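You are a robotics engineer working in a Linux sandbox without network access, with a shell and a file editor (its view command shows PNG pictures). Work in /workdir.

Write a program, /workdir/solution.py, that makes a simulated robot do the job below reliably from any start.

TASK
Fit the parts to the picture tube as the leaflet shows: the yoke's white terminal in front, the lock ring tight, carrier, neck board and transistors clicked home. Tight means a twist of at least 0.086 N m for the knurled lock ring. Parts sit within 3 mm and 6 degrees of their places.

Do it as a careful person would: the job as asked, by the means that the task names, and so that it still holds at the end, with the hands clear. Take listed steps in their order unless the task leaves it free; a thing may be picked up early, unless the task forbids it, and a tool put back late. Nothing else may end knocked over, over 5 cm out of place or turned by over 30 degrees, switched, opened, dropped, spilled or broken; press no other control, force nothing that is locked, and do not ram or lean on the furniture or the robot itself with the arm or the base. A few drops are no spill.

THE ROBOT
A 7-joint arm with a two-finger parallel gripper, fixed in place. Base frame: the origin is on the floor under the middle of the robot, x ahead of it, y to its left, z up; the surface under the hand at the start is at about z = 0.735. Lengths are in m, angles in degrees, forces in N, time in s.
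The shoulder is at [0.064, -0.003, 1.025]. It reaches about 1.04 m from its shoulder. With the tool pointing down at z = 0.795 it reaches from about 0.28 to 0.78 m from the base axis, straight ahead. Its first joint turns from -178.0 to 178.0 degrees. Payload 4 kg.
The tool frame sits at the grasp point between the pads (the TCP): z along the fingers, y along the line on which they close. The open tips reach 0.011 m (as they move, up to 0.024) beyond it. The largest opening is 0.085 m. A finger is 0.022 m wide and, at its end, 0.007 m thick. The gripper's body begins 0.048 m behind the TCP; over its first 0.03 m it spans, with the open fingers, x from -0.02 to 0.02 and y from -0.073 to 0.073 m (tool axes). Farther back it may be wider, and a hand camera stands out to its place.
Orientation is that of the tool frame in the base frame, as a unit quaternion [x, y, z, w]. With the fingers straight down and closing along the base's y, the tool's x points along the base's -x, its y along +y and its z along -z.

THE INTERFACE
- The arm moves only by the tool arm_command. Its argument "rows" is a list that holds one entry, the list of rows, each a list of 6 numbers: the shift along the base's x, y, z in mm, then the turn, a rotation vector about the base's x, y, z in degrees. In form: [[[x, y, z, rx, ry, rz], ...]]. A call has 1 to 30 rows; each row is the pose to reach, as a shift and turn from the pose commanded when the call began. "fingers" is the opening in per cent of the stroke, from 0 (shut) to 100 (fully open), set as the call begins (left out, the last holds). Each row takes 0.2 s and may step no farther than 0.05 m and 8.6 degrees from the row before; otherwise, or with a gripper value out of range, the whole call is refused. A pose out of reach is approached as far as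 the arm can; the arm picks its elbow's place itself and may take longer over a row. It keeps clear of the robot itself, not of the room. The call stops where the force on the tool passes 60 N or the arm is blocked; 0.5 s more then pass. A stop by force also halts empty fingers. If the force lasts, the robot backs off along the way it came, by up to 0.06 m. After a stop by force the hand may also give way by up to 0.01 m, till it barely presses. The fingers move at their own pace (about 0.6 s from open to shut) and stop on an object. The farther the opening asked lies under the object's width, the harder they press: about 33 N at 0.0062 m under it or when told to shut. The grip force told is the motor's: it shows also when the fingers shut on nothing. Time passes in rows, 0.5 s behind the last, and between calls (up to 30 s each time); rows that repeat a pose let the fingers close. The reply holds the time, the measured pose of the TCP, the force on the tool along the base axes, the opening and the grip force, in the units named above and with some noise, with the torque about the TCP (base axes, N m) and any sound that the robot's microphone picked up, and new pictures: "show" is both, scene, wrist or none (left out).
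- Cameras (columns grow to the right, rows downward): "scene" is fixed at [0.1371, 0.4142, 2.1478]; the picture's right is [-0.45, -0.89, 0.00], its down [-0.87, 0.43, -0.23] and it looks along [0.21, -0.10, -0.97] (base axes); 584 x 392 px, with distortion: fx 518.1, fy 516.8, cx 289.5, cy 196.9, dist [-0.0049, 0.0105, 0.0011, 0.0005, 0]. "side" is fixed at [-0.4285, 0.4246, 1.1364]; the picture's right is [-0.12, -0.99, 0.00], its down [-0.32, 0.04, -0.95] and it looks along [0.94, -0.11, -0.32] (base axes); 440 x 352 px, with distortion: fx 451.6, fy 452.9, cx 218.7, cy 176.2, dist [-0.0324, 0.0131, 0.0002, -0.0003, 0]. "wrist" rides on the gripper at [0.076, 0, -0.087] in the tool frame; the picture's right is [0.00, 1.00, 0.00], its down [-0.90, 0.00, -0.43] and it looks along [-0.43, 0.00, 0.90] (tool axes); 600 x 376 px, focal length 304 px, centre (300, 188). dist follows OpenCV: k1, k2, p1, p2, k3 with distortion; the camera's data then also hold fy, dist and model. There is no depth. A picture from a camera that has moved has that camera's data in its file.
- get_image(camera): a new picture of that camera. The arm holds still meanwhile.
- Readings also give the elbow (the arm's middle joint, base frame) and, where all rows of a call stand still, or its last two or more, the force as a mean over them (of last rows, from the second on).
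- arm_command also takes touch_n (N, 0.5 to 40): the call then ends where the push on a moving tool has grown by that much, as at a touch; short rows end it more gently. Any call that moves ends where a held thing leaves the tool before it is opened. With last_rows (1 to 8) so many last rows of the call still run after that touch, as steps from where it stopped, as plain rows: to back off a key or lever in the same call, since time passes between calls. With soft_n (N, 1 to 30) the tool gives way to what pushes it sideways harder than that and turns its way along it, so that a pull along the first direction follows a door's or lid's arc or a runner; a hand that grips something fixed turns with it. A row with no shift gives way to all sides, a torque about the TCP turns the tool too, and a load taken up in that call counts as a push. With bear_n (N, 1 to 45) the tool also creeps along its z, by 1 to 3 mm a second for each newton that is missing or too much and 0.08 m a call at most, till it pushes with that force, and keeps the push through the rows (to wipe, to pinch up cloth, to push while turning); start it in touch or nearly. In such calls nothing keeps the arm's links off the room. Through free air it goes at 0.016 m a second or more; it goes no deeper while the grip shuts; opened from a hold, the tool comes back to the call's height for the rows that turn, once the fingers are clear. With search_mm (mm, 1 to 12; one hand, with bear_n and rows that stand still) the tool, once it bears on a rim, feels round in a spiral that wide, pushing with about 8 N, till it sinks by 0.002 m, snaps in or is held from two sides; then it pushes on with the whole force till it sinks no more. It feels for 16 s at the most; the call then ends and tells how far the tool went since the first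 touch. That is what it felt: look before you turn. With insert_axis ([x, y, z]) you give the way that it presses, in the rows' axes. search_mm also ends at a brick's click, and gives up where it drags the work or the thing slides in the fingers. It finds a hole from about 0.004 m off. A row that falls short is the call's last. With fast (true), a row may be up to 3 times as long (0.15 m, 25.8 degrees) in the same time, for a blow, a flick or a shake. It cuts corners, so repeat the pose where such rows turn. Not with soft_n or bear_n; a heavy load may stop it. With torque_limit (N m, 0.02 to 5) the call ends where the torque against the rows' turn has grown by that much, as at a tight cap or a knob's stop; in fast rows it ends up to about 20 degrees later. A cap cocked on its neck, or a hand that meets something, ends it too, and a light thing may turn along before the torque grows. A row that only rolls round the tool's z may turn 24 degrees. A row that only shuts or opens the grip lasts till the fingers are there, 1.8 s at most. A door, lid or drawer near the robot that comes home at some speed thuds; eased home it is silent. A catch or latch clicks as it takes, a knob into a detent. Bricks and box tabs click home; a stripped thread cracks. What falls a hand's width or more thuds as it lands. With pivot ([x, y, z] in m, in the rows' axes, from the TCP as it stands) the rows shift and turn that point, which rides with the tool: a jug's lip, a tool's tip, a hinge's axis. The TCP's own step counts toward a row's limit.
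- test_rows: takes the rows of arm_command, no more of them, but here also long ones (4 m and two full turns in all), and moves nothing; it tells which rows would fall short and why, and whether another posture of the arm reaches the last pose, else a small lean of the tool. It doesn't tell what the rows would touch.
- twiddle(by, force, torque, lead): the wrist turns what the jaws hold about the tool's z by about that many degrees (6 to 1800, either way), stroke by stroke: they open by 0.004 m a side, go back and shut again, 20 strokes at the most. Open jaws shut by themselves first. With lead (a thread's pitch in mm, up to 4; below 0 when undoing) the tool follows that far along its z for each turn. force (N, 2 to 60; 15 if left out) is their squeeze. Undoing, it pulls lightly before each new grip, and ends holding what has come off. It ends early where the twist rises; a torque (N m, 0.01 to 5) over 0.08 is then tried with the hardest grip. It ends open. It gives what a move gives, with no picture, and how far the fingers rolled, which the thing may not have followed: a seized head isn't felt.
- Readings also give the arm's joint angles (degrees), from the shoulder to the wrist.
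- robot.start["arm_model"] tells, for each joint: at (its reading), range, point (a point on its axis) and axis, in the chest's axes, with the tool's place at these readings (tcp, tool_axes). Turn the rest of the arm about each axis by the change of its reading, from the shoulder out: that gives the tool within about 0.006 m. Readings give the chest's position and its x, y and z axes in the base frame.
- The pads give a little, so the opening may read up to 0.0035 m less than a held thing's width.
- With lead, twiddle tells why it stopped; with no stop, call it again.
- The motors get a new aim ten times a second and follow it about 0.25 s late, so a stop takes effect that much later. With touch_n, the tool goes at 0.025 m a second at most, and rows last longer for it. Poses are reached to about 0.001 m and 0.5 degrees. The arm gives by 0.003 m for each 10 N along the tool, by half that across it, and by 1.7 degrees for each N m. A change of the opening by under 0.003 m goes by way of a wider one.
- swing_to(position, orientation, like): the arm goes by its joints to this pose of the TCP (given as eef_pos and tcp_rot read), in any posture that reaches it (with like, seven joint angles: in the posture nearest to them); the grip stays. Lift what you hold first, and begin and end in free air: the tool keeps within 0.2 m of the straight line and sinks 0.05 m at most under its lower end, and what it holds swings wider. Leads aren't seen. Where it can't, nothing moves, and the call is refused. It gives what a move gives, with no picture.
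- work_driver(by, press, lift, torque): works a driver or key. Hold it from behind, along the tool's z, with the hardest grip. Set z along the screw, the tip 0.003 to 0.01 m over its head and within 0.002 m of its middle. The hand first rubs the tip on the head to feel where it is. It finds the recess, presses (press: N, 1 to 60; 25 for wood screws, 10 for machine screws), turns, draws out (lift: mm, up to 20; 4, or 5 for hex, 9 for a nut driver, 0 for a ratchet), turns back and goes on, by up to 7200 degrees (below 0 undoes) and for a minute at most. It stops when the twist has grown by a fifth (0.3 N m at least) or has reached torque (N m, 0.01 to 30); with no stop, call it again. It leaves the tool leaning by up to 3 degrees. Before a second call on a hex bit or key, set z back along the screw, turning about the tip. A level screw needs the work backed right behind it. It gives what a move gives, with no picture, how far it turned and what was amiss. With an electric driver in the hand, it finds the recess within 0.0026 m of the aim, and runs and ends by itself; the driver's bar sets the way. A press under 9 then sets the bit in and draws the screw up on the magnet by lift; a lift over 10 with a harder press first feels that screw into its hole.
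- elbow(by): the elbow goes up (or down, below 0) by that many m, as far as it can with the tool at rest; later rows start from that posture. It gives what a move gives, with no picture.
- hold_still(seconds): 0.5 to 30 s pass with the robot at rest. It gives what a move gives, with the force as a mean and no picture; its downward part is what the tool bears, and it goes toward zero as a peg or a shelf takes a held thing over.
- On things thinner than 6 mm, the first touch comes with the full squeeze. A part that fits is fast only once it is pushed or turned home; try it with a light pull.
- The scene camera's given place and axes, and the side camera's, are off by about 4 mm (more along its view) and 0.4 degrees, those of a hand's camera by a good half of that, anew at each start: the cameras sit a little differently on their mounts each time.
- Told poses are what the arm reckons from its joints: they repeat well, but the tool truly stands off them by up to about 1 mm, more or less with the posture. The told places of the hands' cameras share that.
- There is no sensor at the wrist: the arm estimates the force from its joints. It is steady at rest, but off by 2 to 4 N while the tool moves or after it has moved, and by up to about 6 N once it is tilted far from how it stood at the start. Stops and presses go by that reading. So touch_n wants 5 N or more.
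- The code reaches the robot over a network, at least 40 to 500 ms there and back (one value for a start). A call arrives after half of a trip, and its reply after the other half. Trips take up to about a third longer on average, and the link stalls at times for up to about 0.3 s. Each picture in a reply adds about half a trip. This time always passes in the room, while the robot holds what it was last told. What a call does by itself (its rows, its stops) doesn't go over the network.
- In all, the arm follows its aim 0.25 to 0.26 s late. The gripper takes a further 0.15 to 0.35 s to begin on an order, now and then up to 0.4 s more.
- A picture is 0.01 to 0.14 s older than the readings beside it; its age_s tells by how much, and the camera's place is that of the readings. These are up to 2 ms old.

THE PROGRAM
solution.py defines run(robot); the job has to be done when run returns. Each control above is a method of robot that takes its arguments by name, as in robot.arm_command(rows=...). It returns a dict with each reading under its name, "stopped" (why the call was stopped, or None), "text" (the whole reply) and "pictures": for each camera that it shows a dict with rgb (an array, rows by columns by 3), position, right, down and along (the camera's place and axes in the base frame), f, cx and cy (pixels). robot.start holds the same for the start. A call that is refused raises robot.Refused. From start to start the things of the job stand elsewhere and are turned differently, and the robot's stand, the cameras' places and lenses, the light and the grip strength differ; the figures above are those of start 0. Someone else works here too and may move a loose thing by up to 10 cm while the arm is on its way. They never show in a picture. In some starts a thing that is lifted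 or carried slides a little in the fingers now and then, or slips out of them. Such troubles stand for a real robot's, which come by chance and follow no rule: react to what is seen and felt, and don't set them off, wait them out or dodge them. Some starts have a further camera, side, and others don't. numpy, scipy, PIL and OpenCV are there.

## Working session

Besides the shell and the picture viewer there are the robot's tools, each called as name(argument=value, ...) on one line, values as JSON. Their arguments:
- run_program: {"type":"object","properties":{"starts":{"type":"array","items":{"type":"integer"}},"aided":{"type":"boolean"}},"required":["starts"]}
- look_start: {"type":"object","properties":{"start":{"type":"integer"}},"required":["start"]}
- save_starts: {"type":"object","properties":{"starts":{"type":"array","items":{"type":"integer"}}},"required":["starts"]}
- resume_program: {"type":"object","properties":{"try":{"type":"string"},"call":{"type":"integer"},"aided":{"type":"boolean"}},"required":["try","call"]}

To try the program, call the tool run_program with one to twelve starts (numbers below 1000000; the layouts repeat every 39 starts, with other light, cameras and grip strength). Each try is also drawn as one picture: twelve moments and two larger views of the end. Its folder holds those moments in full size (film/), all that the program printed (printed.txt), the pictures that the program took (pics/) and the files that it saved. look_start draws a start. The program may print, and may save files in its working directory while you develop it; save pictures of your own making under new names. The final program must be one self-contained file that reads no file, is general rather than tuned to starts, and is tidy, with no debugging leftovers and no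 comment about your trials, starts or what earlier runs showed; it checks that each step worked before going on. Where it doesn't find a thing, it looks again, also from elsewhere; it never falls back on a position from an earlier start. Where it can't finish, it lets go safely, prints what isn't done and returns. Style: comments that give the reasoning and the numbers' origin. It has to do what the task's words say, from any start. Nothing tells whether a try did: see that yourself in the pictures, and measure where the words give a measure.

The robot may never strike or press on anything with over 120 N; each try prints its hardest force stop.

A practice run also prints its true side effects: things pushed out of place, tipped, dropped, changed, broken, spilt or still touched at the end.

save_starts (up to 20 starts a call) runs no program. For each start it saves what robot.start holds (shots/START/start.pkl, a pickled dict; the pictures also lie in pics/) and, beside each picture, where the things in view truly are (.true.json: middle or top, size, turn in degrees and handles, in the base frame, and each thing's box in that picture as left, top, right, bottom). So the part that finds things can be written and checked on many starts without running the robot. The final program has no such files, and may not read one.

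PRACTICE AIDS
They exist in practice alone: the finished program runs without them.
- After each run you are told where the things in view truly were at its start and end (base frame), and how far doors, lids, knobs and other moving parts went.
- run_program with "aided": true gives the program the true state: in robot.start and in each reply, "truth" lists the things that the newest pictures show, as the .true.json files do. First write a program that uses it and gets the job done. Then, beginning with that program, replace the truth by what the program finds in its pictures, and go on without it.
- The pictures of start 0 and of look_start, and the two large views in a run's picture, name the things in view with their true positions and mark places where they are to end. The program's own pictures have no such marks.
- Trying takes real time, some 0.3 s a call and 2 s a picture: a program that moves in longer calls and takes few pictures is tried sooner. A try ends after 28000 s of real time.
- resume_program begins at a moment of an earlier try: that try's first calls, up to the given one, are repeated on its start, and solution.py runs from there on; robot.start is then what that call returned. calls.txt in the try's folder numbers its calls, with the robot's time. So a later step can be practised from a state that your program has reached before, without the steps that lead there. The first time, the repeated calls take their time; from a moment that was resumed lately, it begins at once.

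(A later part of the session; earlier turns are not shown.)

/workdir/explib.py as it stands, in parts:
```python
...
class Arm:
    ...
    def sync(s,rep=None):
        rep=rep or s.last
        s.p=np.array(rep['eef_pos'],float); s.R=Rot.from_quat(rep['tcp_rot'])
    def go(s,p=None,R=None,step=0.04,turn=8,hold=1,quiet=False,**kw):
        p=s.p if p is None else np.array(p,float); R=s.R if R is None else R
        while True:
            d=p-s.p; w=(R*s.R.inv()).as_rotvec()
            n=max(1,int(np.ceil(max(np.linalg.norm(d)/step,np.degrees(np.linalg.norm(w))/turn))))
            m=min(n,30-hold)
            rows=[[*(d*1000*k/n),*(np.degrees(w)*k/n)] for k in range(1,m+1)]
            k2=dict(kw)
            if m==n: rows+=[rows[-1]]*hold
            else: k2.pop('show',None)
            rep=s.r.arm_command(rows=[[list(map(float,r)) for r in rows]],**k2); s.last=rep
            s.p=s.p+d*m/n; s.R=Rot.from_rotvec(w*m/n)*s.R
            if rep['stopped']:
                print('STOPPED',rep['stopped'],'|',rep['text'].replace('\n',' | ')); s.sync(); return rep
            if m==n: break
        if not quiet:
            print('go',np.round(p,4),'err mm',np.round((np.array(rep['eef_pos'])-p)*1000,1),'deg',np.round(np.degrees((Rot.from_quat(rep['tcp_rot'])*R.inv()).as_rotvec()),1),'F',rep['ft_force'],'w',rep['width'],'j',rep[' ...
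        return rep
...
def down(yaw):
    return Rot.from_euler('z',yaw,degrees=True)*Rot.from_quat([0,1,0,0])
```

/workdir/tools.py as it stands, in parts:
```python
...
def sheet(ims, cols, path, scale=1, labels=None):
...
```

View /workdir/tmp/a.png

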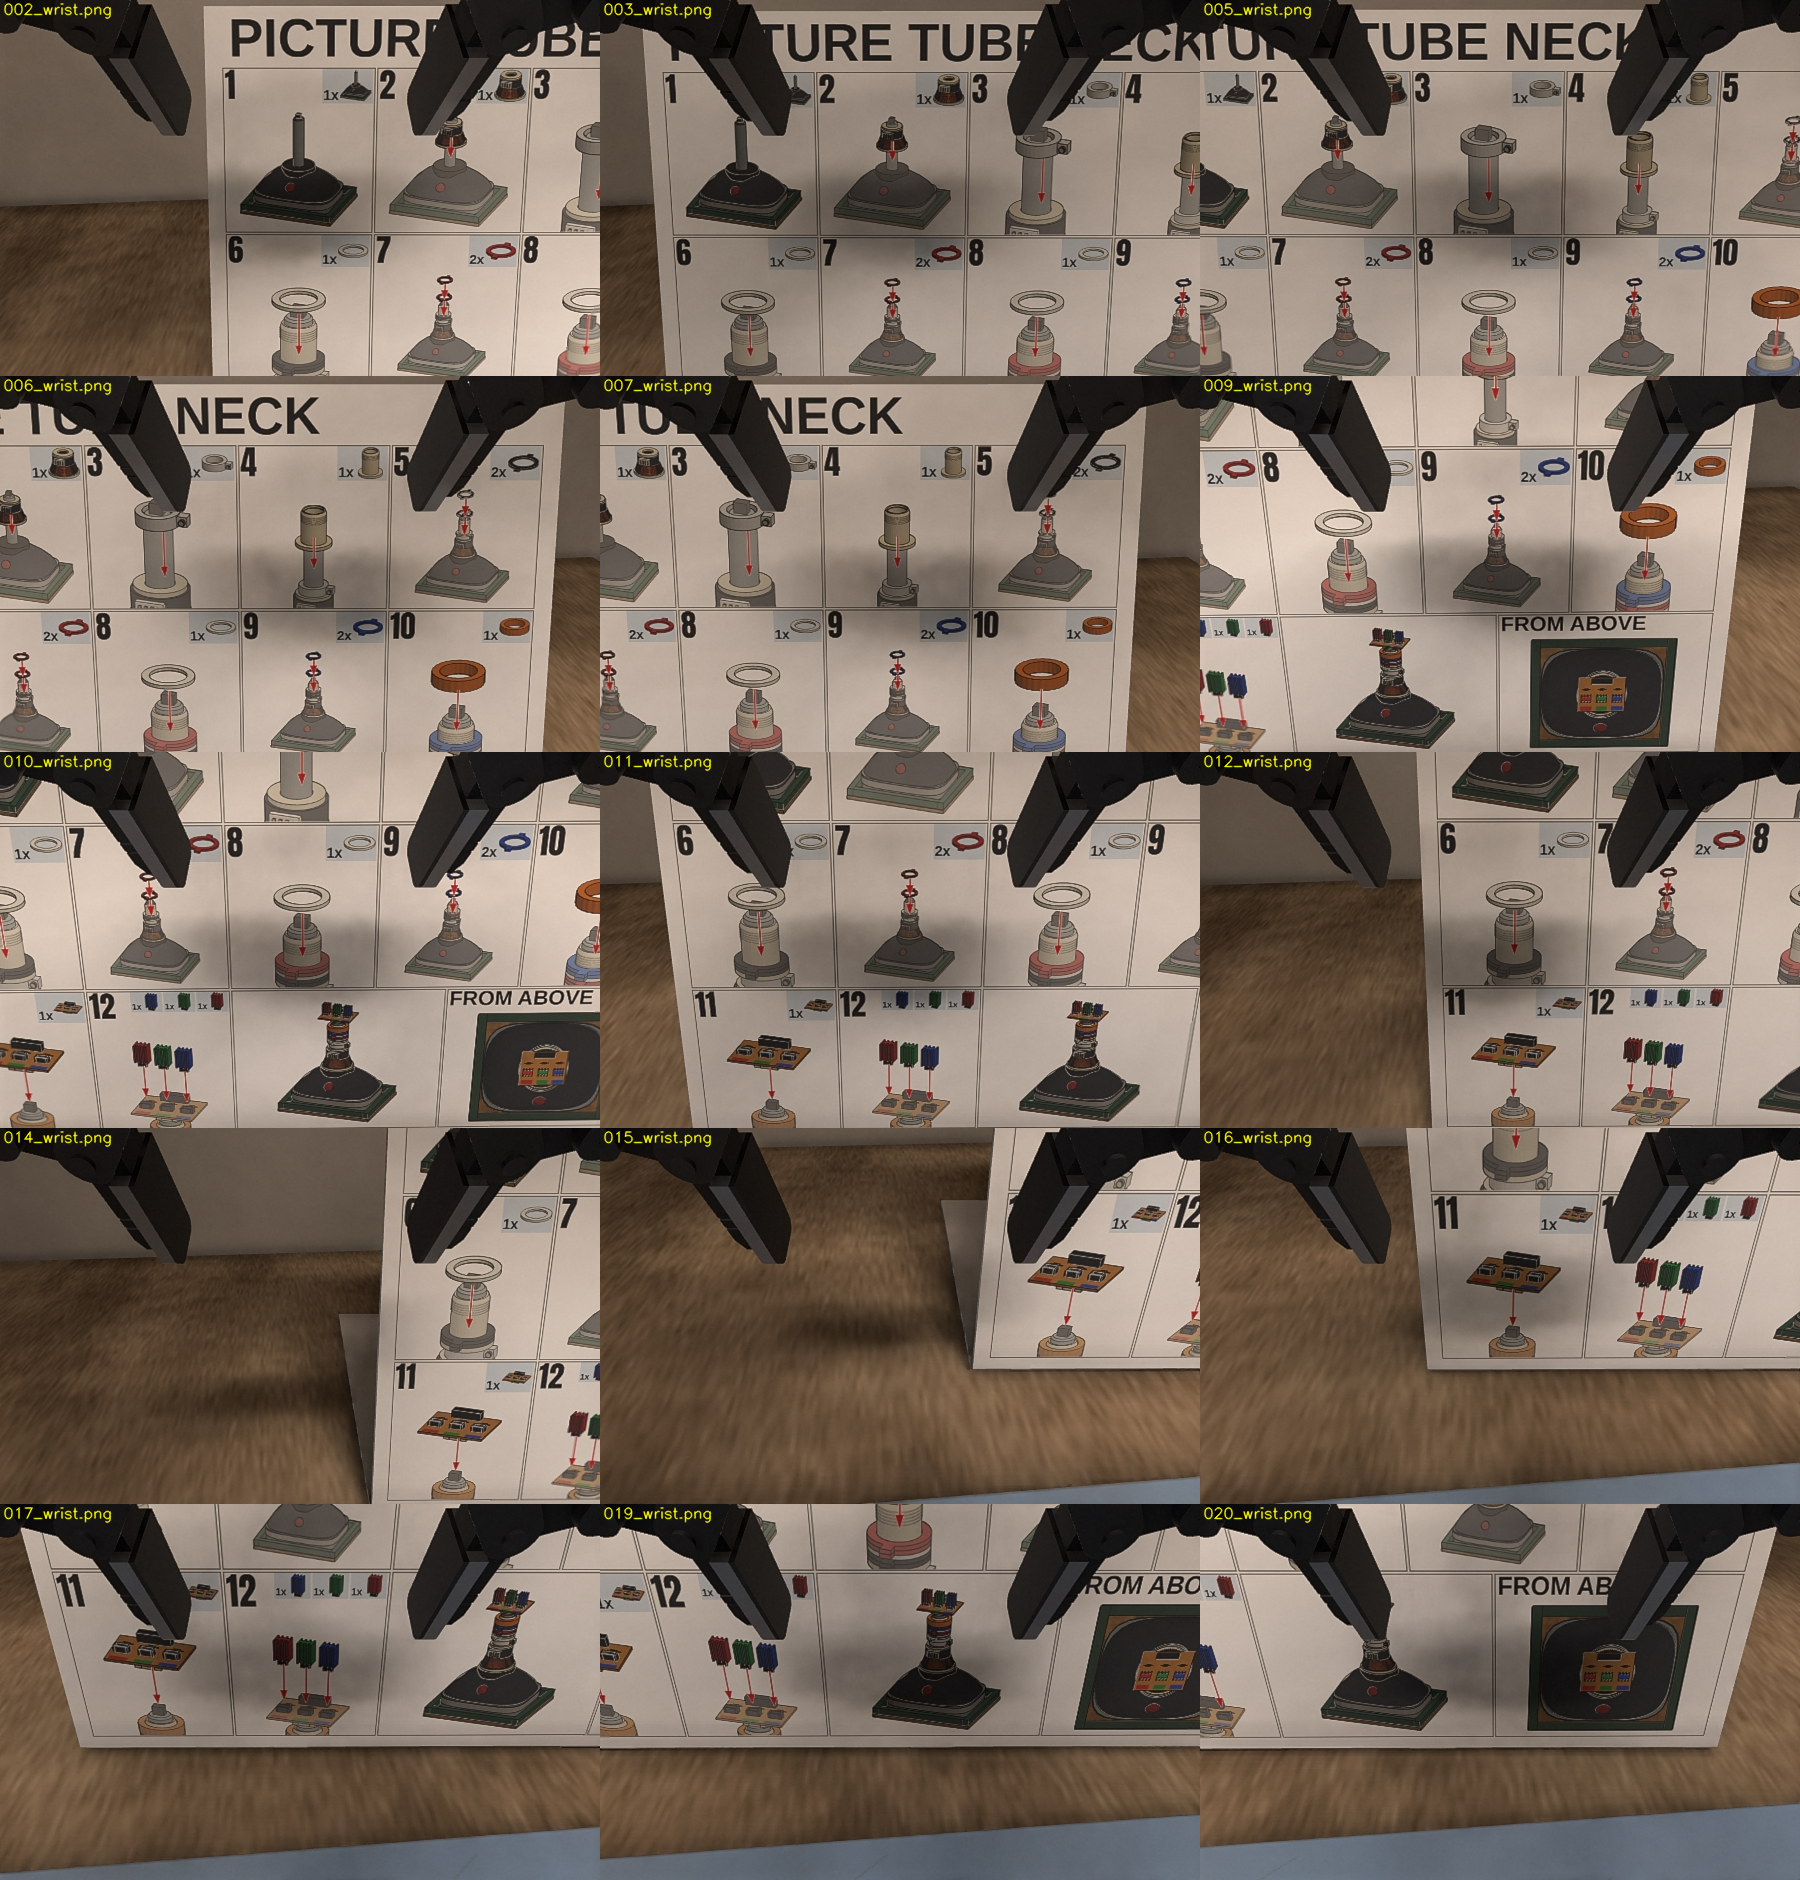

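```bash
cd /workdir; python3 -c "
from tools import *
L=lambda n:np.array(Image.open(f'runs/003_start5/pics/{n:03d}_wrist.png').convert('RGB'))[::-1,::-1]
c=lambda n,x,y,w=150,h=170:L(n)[y:y+h,x:x+w]
ims=[c(3,215,68),c(5,215,68),c(6,238,68),c(6,390,68),c(14,395,65),c(10,225,72),c(9,370,72),c(16,230,65),c(16,385,65),c(17,400,65),c(9,330,206+0),c(19,270,65)]
sheet(ims,4,'tmp/a.png',scale=3.2)
"
```

```text
(no output)
```

View /workdir/tmp/a.png

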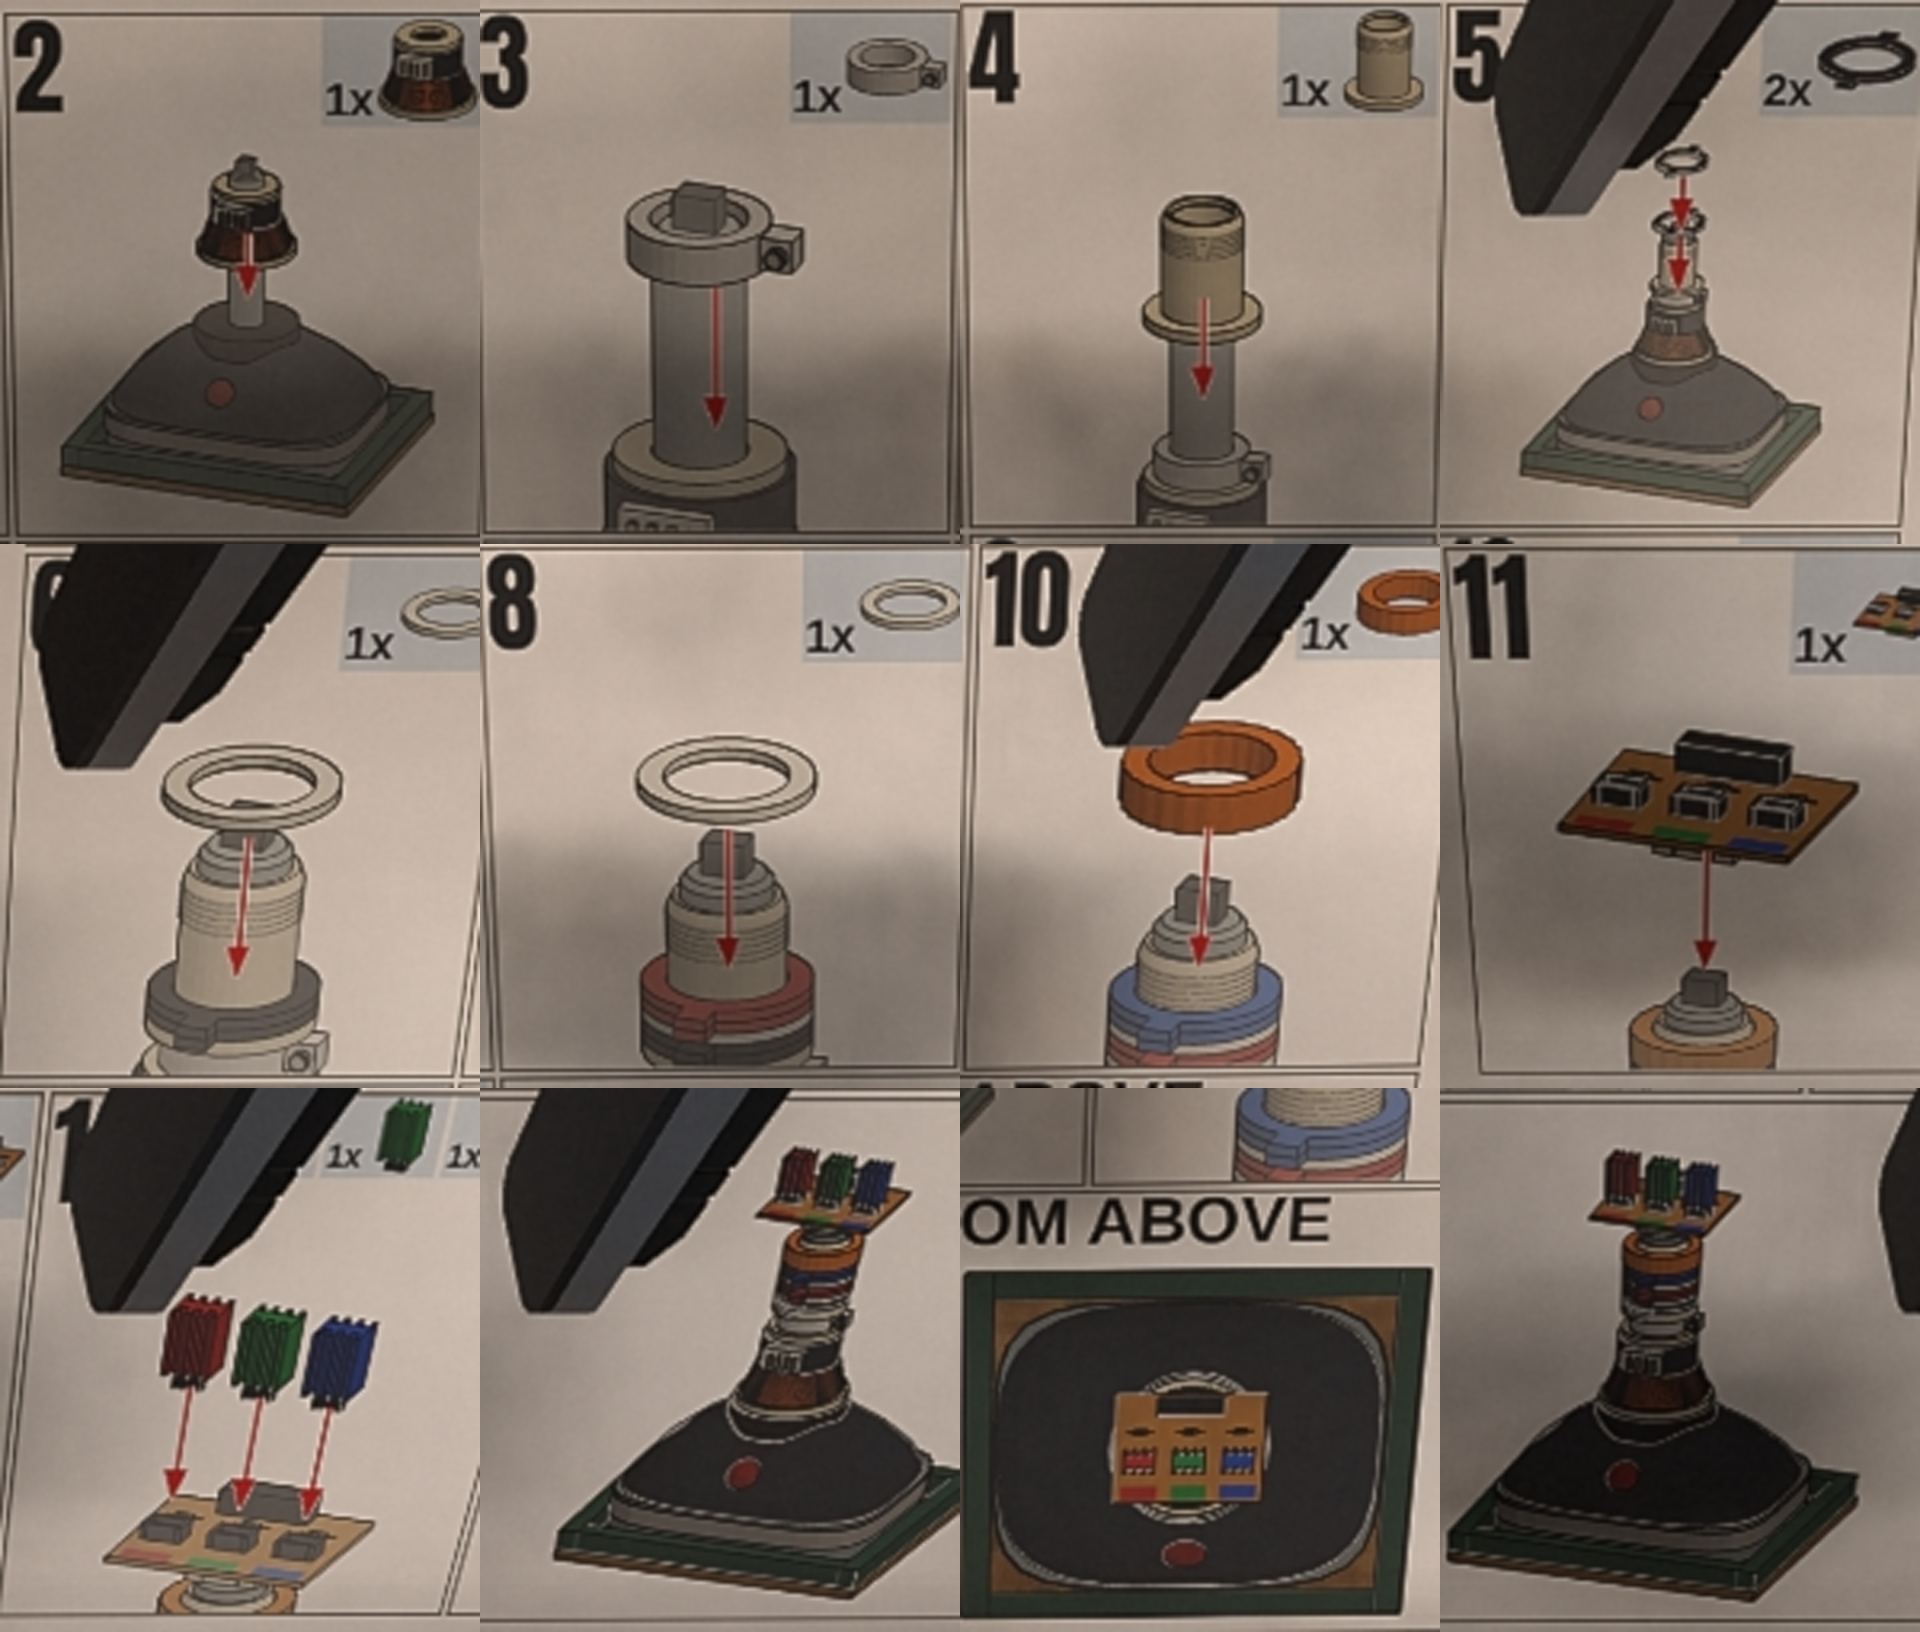

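```bash
cd /workdir; python3 - <<'EOF'
s=open('explib.py').read()
s=s.replace("""            if rep['stopped']:
""","""            if not rep['stopped'] and np.linalg.norm(np.array(rep['eef_pos'])-s.p)>0.006:
                print('SHORT',rep['text'].replace('\\n',' | ')); s.sync(); return rep
            if rep['stopped']:
""")
s=s.replace("""    def go(s""","""    def yawgo(s,p,yaw,**kw):
        # turn the long way if needed: yaw is absolute, unwrapped
        cur=s.yaw()
        n=int(abs(yaw-cur)//120)+1
        p0=s.p.copy()
        for k in range(1,n+1):
            rep=s.go(p0+(np.array(p)-p0)*k/n,down(cur+(yaw-cur)*k/n),**(kw if k==n else dict(quiet=True)))
        return rep
    def yaw(s):
        x=s.R.apply([-1,0,0]); y=np.degrees(np.arctan2(x[1],x[0]))
        ref=s.last['joint angles'][6]-180+np.degrees(np.arctan2(s.p[1],s.p[0]))
        return ref+(y-ref+180)%360-180
    def go(s""")
open('explib.py','w').write(s)
EOF
cat > e2.py <<'EOF'
def run(robot):
    A=Arm(robot)
    o=np.array([0.439,0.419,0]); yaw=-45
    Rt=Rot.from_euler('z',yaw,degrees=True)
    W=lambda x,y,z:o+Rt.apply([x,y,z])
    A.yawgo(W(0,-0.05,1.1),-135,fingers=100,show='both')
    print(A.last['text'])
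    for name,t in dict(neck=(0,0,0.94),yoke=(0.185,-0.08,0.78),carrier=(0.268,-0.06,0.78),lock=(0.268,0.045,0.755),clamp=(0.176,0.054,0.755),board=(0.366,0.046,0.76),trans=(0.366,-0.07,0.77),ring=(-0.17,0.035,0.765),ring2=(-0.24,-0.01,0.765)).items():
        print(name)
        p=W(*t)+[0,0,0.04]
        if name in('yoke','ring'):
            A.go([*A.p[:2],1.0],quiet=True); A.go([*p[:2],1.0],quiet=True)
        else:
            A.go([*p[:2],max(A.p[2],p[2])],quiet=True)
        for yw in (-135,-45) + ((-225,) if name in('neck','board','trans') else ()):
            A.yawgo(p,yw,show='wrist')
        A.yawgo(p+[0,0,0.04],-135,quiet=True)
    A.go([*A.p[:2],1.05])
EOF
cat explib.py e2.py > solution.py
```

```text
(no output)
```

run_program(starts=[5])

```text
start 5: the program ran to its end; ended at 119 s after 47 calls; force stops 0; side effects: none; picture: runs/004_start5/film.png
truly, at the start (base frame, m): picture tube middle [0.439, 0.419, 0.848], turned -45.0 degrees; deflection yoke middle [0.514, 0.231, 0.769], turned -80.0 degrees; yoke clamp middle [0.602, 0.333, 0.751], turned -58.0 degrees; black magnet ring middle [0.244, 0.662, 0.765], turned -45.0 degrees; black magnet ring middle [0.23, 0.549, 0.765], turned -45.0 degrees; white spacer ring middle [0.131, 0.648, 0.765], turned -45.0 degrees; red magnet ring middle [0.344, 0.563, 0.765], turned -45.0 degrees; red magnet ring middle [0.181, 0.598, 0.765], turned -45.0 degrees; white spacer ring middle [0.294, 0.613, 0.765], turned -45.0 degrees; blue magnet ring middle [0.28, 0.5, 0.765], turned -45.0 degrees; blue magnet ring middle [0.195, 0.712, 0.765], turned -45.0 degrees; ring carrier middle [0.587, 0.187, 0.767], turned -45.0 degrees; knurled lock ring middle [0.661, 0.261, 0.751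], turned -45.0 degrees; neck board middle [0.73, 0.193, 0.757], turned -45.0 degrees; red gun transistor middle [0.675, 0.138, 0.765], turned -45.0 degrees; green gun transistor middle [0.622, 0.084, 0.765], turned -45.0 degrees
truly, at the end (base frame, m): picture tube middle [0.439, 0.419, 0.848], turned -45.0 degrees; deflection yoke middle [0.514, 0.231, 0.769], turned -80.0 degrees; yoke clamp middle [0.602, 0.333, 0.751], turned -58.0 degrees; black magnet ring middle [0.244, 0.662, 0.765], turned -45.0 degrees; black magnet ring middle [0.23, 0.549, 0.765], turned -45.0 degrees; white spacer ring middle [0.131, 0.648, 0.765], turned -45.0 degrees; red magnet ring middle [0.344, 0.563, 0.765], turned -45.0 degrees; red magnet ring middle [0.181, 0.598, 0.765], turned -45.0 degrees; white spacer ring middle [0.294, 0.613, 0.765], turned -45.0 degrees; blue magnet ring middle [0.28, 0.5, 0.765], turned -45.0 degrees; blue magnet ring middle [0.195, 0.712, 0.765], turned -45.0 degrees; ring carrier middle [0.587, 0.187, 0.767], turned -45.0 degrees; knurled lock ring middle [0.661, 0.261, 0.751], turned -45.0 degrees; neck board middle [0.73, 0.193, 0.757], turned -45.0 degrees; red gun transistor middle [0.675, 0.138, 0.765], turned -45.0 degrees; green gun transistor middle [0.622, 0.084, 0.765], turned -45.0 degrees
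108.0]
carrier
go [0.5861 0.1871 0.82  ] err mm [-0.3 -0.3 -0.1] deg [ 0.3 -0.   0.3] F [0.9, -0.3, 1.2] w 0.0851 j [31.8, 47.4, 22.6, 80.6, -20.3, 55.8, 40.9]
go [0.5861 0.1871 0.82  ] err mm [-0.5  0.2  0.3] deg [ 0.1 -0.3 -0. ] F [-0.3, 1.9, 0.7] w 0.0851 j [18.8, 46.2, -1.3, 80.2, 1.1, 53.3, 114.7]
lock
go [0.6603 0.2613 0.795 ] err mm [ 0.2 -0.   0.2] deg [ 0.1 -0.2  0. ] F [-0.2, 0.5, 1.0] w 0.0851 j [32.0, 61.3, 22.4, 54.0, -21.1, 67.8, 32.4]
go [0.6603 0.2613 0.795 ] err mm [-0.  -0.   0.1] deg [ 0.1 -0.  -0. ] F [1.5, 2.1, 0.0] w 0.0851 j [24.6, 60.5, 3.3, 53.3, -3.2, 66.2, 113.3]
clamp
go [0.6016 0.3327 0.795 ] err mm [-0.  -0.3 -0.1] deg [ 0.1 -0.2  0. ] F [-0.4, 1.0, 0.4] w 0.0851 j [40.9, 58.6, 22.2, 60.4, -20.9, 64.3, 25.6]
go [0.6016 0.3327 0.795 ] err mm [0.2 0.1 0.4] deg [ 0.  -0.3 -0. ] F [0.1, 0.1, 0.8] w 0.0851 j [32.1, 57.7, 1.4, 59.7, -1.3, 62.5, 104.3]
board
go [0.7303 0.1927 0.8   ] err mm [-0.5  0.3 -0.2] deg [ 0.  -0.1  0. ] F [-1.4, 0.5, 0.6] w 0.0851 j [21.3, 68.5, 20.7, 35.6, -19.8, 77.9, 35.9]
go [0.7303 0.1927 0.8   ] err mm [-0.7  0.3  0. ] deg [ 0.2 -0.1  0.1] F [0.3, 0.7, -1.4] w 0.0851 j [17.7, 68.0, 7.0, 35.3, -6.8, 76.8, 121.6]
go [0.7303 0.1927 0.8   ] err mm [-0.3  0.4 -0.3] deg [-0.3 -0.   0.1] F [-1.5, -0.3, -1.3] w 0.0851 j [24.8, 69.8, 34.4, 35.7, -32.3, 80.1, -50.2]
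trans
go [0.6483 0.1107 0.81  ] err mm [ 0.2 -0.1  0.1] deg [ 0.  -0.1  0.2] F [-0.7, 2.1, -0.4] w 0.0851 j [21.1, 52.8, 21.6, 70.4, -19.7, 60.2, 47.6]
go [0.6483 0.1107 0.81  ] err mm [-0.2  0.1  0.5] deg [-0.  -0.1  0.3] F [-1.2, 0.3, -0.1] w 0.0851 j [9.9, 51.8, -1.3, 70.0, 1.2, 58.1, 123.9]
go [0.6483 0.1107 0.81  ] err mm [ 0.1 -0.4  0. ] deg [ 0.   0.1 -0. ] F [0.1, 1.8, 0.0] w 0.0851 j [30.4, 57.0, 42.6, 70.8, -38.3, 66.3, -31.1]
ring
go [0.3435 0.564  0.805 ] err mm [ 0.3 -0.1  0.2] deg [-0.1  0.1  0.2] F [0.2, 0.6, 2.0] w 0.0851 j [72.1, 57.3, 20.6, 60.8, -19.1, 65.0, -7.2]
go [0.3435 0.564  0.805 ] err mm [ 0.4 -0.1  0.5] deg [ 0.1 -0.1 -0. ] F [-1.4, 2.3, 0.0] w 0.0851 j [63.4, 56.4, 0.5, 60.6, -0.3, 62.9, 71.9]
ring2
go [0.2622 0.5816 0.805 ] err mm [0.1 0.5 0.3] deg [ 0.  -0.1 -0.1] F [0.0, 1.1, -0.8] w 0.0851 j [80.4, 55.2, 20.8, 65.7, -19.2, 62.2, -13.9]
go [0.2622 0.5816 0.805 ] err mm [0.2 0.4 0. ] deg [ 0.1 -0.1  0.1] F [-1.6, 2.1, -0.4] w 0.0851 j [70.2, 54.4, -1.2, 65.2, 1.2, 60.3, 63.6]
go [0.2622 0.5816 1.05  ] err mm [ 0.5 -0.1  0.4] deg [-0.1 -0.1  0. ] F [-0.2, 1.2, 1.1] w 0.0851 j [76.9, 46.6, 20.7, 36.0, -15.0, 98.9, -19.6]
```

```bash
cd /workdir; head -28 runs/004_start5/printed.txt | cut -c1-200; python3 -c "
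from tools import *
fs=sorted(glob.glob('runs/004_start5/pics/*wrist.png'))[1:]
print(len(fs))
ims=[np.array(Image.open(f).convert('RGB')) for f in fs]
sheet(ims[:12],3,'tmp/a.png',labels=[f[-13:] for f in fs])
sheet(ims[12:],3,'tmp/b.png',labels=[f[-13:] for f in fs[12:]])
"
```

```text
go [0.4036 0.3836 1.1   ] err mm [ 0.2 -0.1 -0.5] deg [-0.   0.1  0.1] F [-1.1, 0.3, -0.7] w 0.0851 j [60.8, 29.3, 24.9, 59.4, -12.0, 93.7, 5.5]
t: 5.2
eef_pos: [0.4038, 0.3835, 1.0995]
tcp_rot: [0.924, 0.384, -0.001, 0.0]
ft_force: [-1.1, 0.3, -0.7]
ft_torque: [-0.11, -0.16, -0.06]
width: 0.0851
finger_force: 0.1
joint angles: [60.8, 29.3, 24.9, 59.4, -12.0, 93.7, 5.5]
elbow: [0.1671, 0.1792, 1.3908]
joints allow a turn about the tool's z of: [200.0, -180.0]
chest position: [0.0001, 0.0, 1.0248]
chest axes: [[1.0, 0.0, 0.0], [0.0, 1.0, 0.0], [0.0, 0.0, 1.0]]
neck
go [0.439 0.419 0.98 ] err mm [-0.2  0.7  0.2] deg [-0.   0.1  0.2] F [-0.6, 2.1, -1.3] w 0.0851 j [59.6, 38.8, 24.0, 65.1, -15.1, 79.1, 7.6]
go [0.439 0.419 0.98 ] err mm [0.2 0.3 0. ] deg [ 0.1 -0.3 -0. ] F [-0.2, 1.1, -1.0] w 0.0851 j [49.9, 37.6, 4.2, 65.1, -2.6, 77.2, 89.0]
go [0.439 0.419 0.98 ] err mm [0.3 0.  0.3] deg [-0.2  0.2  0.1] F [-1.4, 0.7, 1.4] w 0.0851 j [69.4, 42.6, 45.9, 65.4, -29.3, 83.2, -73.1]
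yoke
go [0.5132 0.2316 0.82  ] err mm [ 0.2 -0.2  0.1] deg [-0.1 -0.3  0.2] F [0.0, 2.2, 0.3] w 0.0851 j [41.3, 42.3, 23.2, 92.1, -20.1, 49.6, 34.8]
go [0.5132 0.2316 0.82  ] err mm [ 0.7 -0.  -0.2] deg [-0.1  0.1  0.1] F [-0.4, -1.3, 0.0] w 0.0851 j [26.6, 41.3, -0.4, 91.1, 0.3, 47.8, 108.0]
carrier
go [0.5861 0.1871 0.82  ] err mm [-0.3 -0.3 -0.1] deg [ 0.3 -0.   0.3] F [0.9, -0.3, 1.2] w 0.0851 j [31.8, 47.4, 22.6, 80.6, -20.3, 55.8, 40.9]
go [0.5861 0.1871 0.82  ] err mm [-0.5  0.2  0.3] deg [ 0.1 -0.3 -0. ] F [-0.3, 1.9, 0.7] w 0.0851 j [18.8, 46.2, -1.3, 80.2, 1.1, 53.3, 114.7]
lock
go [0.6603 0.2613 0.795 ] err mm [ 0.2 -0.   0.2] deg [ 0.1 -0.2  0. ] F [-0.2, 0.5, 1.0] w 0.0851 j [32.0, 61.3, 22.4, 54.0, -21.1, 67.8, 32.4]
go [0.6603 0.2613 0.795 ] err mm [-0.  -0.   0.1] deg [ 0.1 -0.  -0. ] F [1.5, 2.1, 0.0] w 0.0851 j [24.6, 60.5, 3.3, 53.3, -3.2, 66.2, 113.3]
clamp
go [0.6016 0.3327 0.795 ] err mm [-0.  -0.3 -0.1] deg [ 0.1 -0.2  0. ] F [-0.4, 1.0, 0.4] w 0.0851 j [40.9, 58.6, 22.2, 60.4, -20.9, 64.3, 25.6]
22
```

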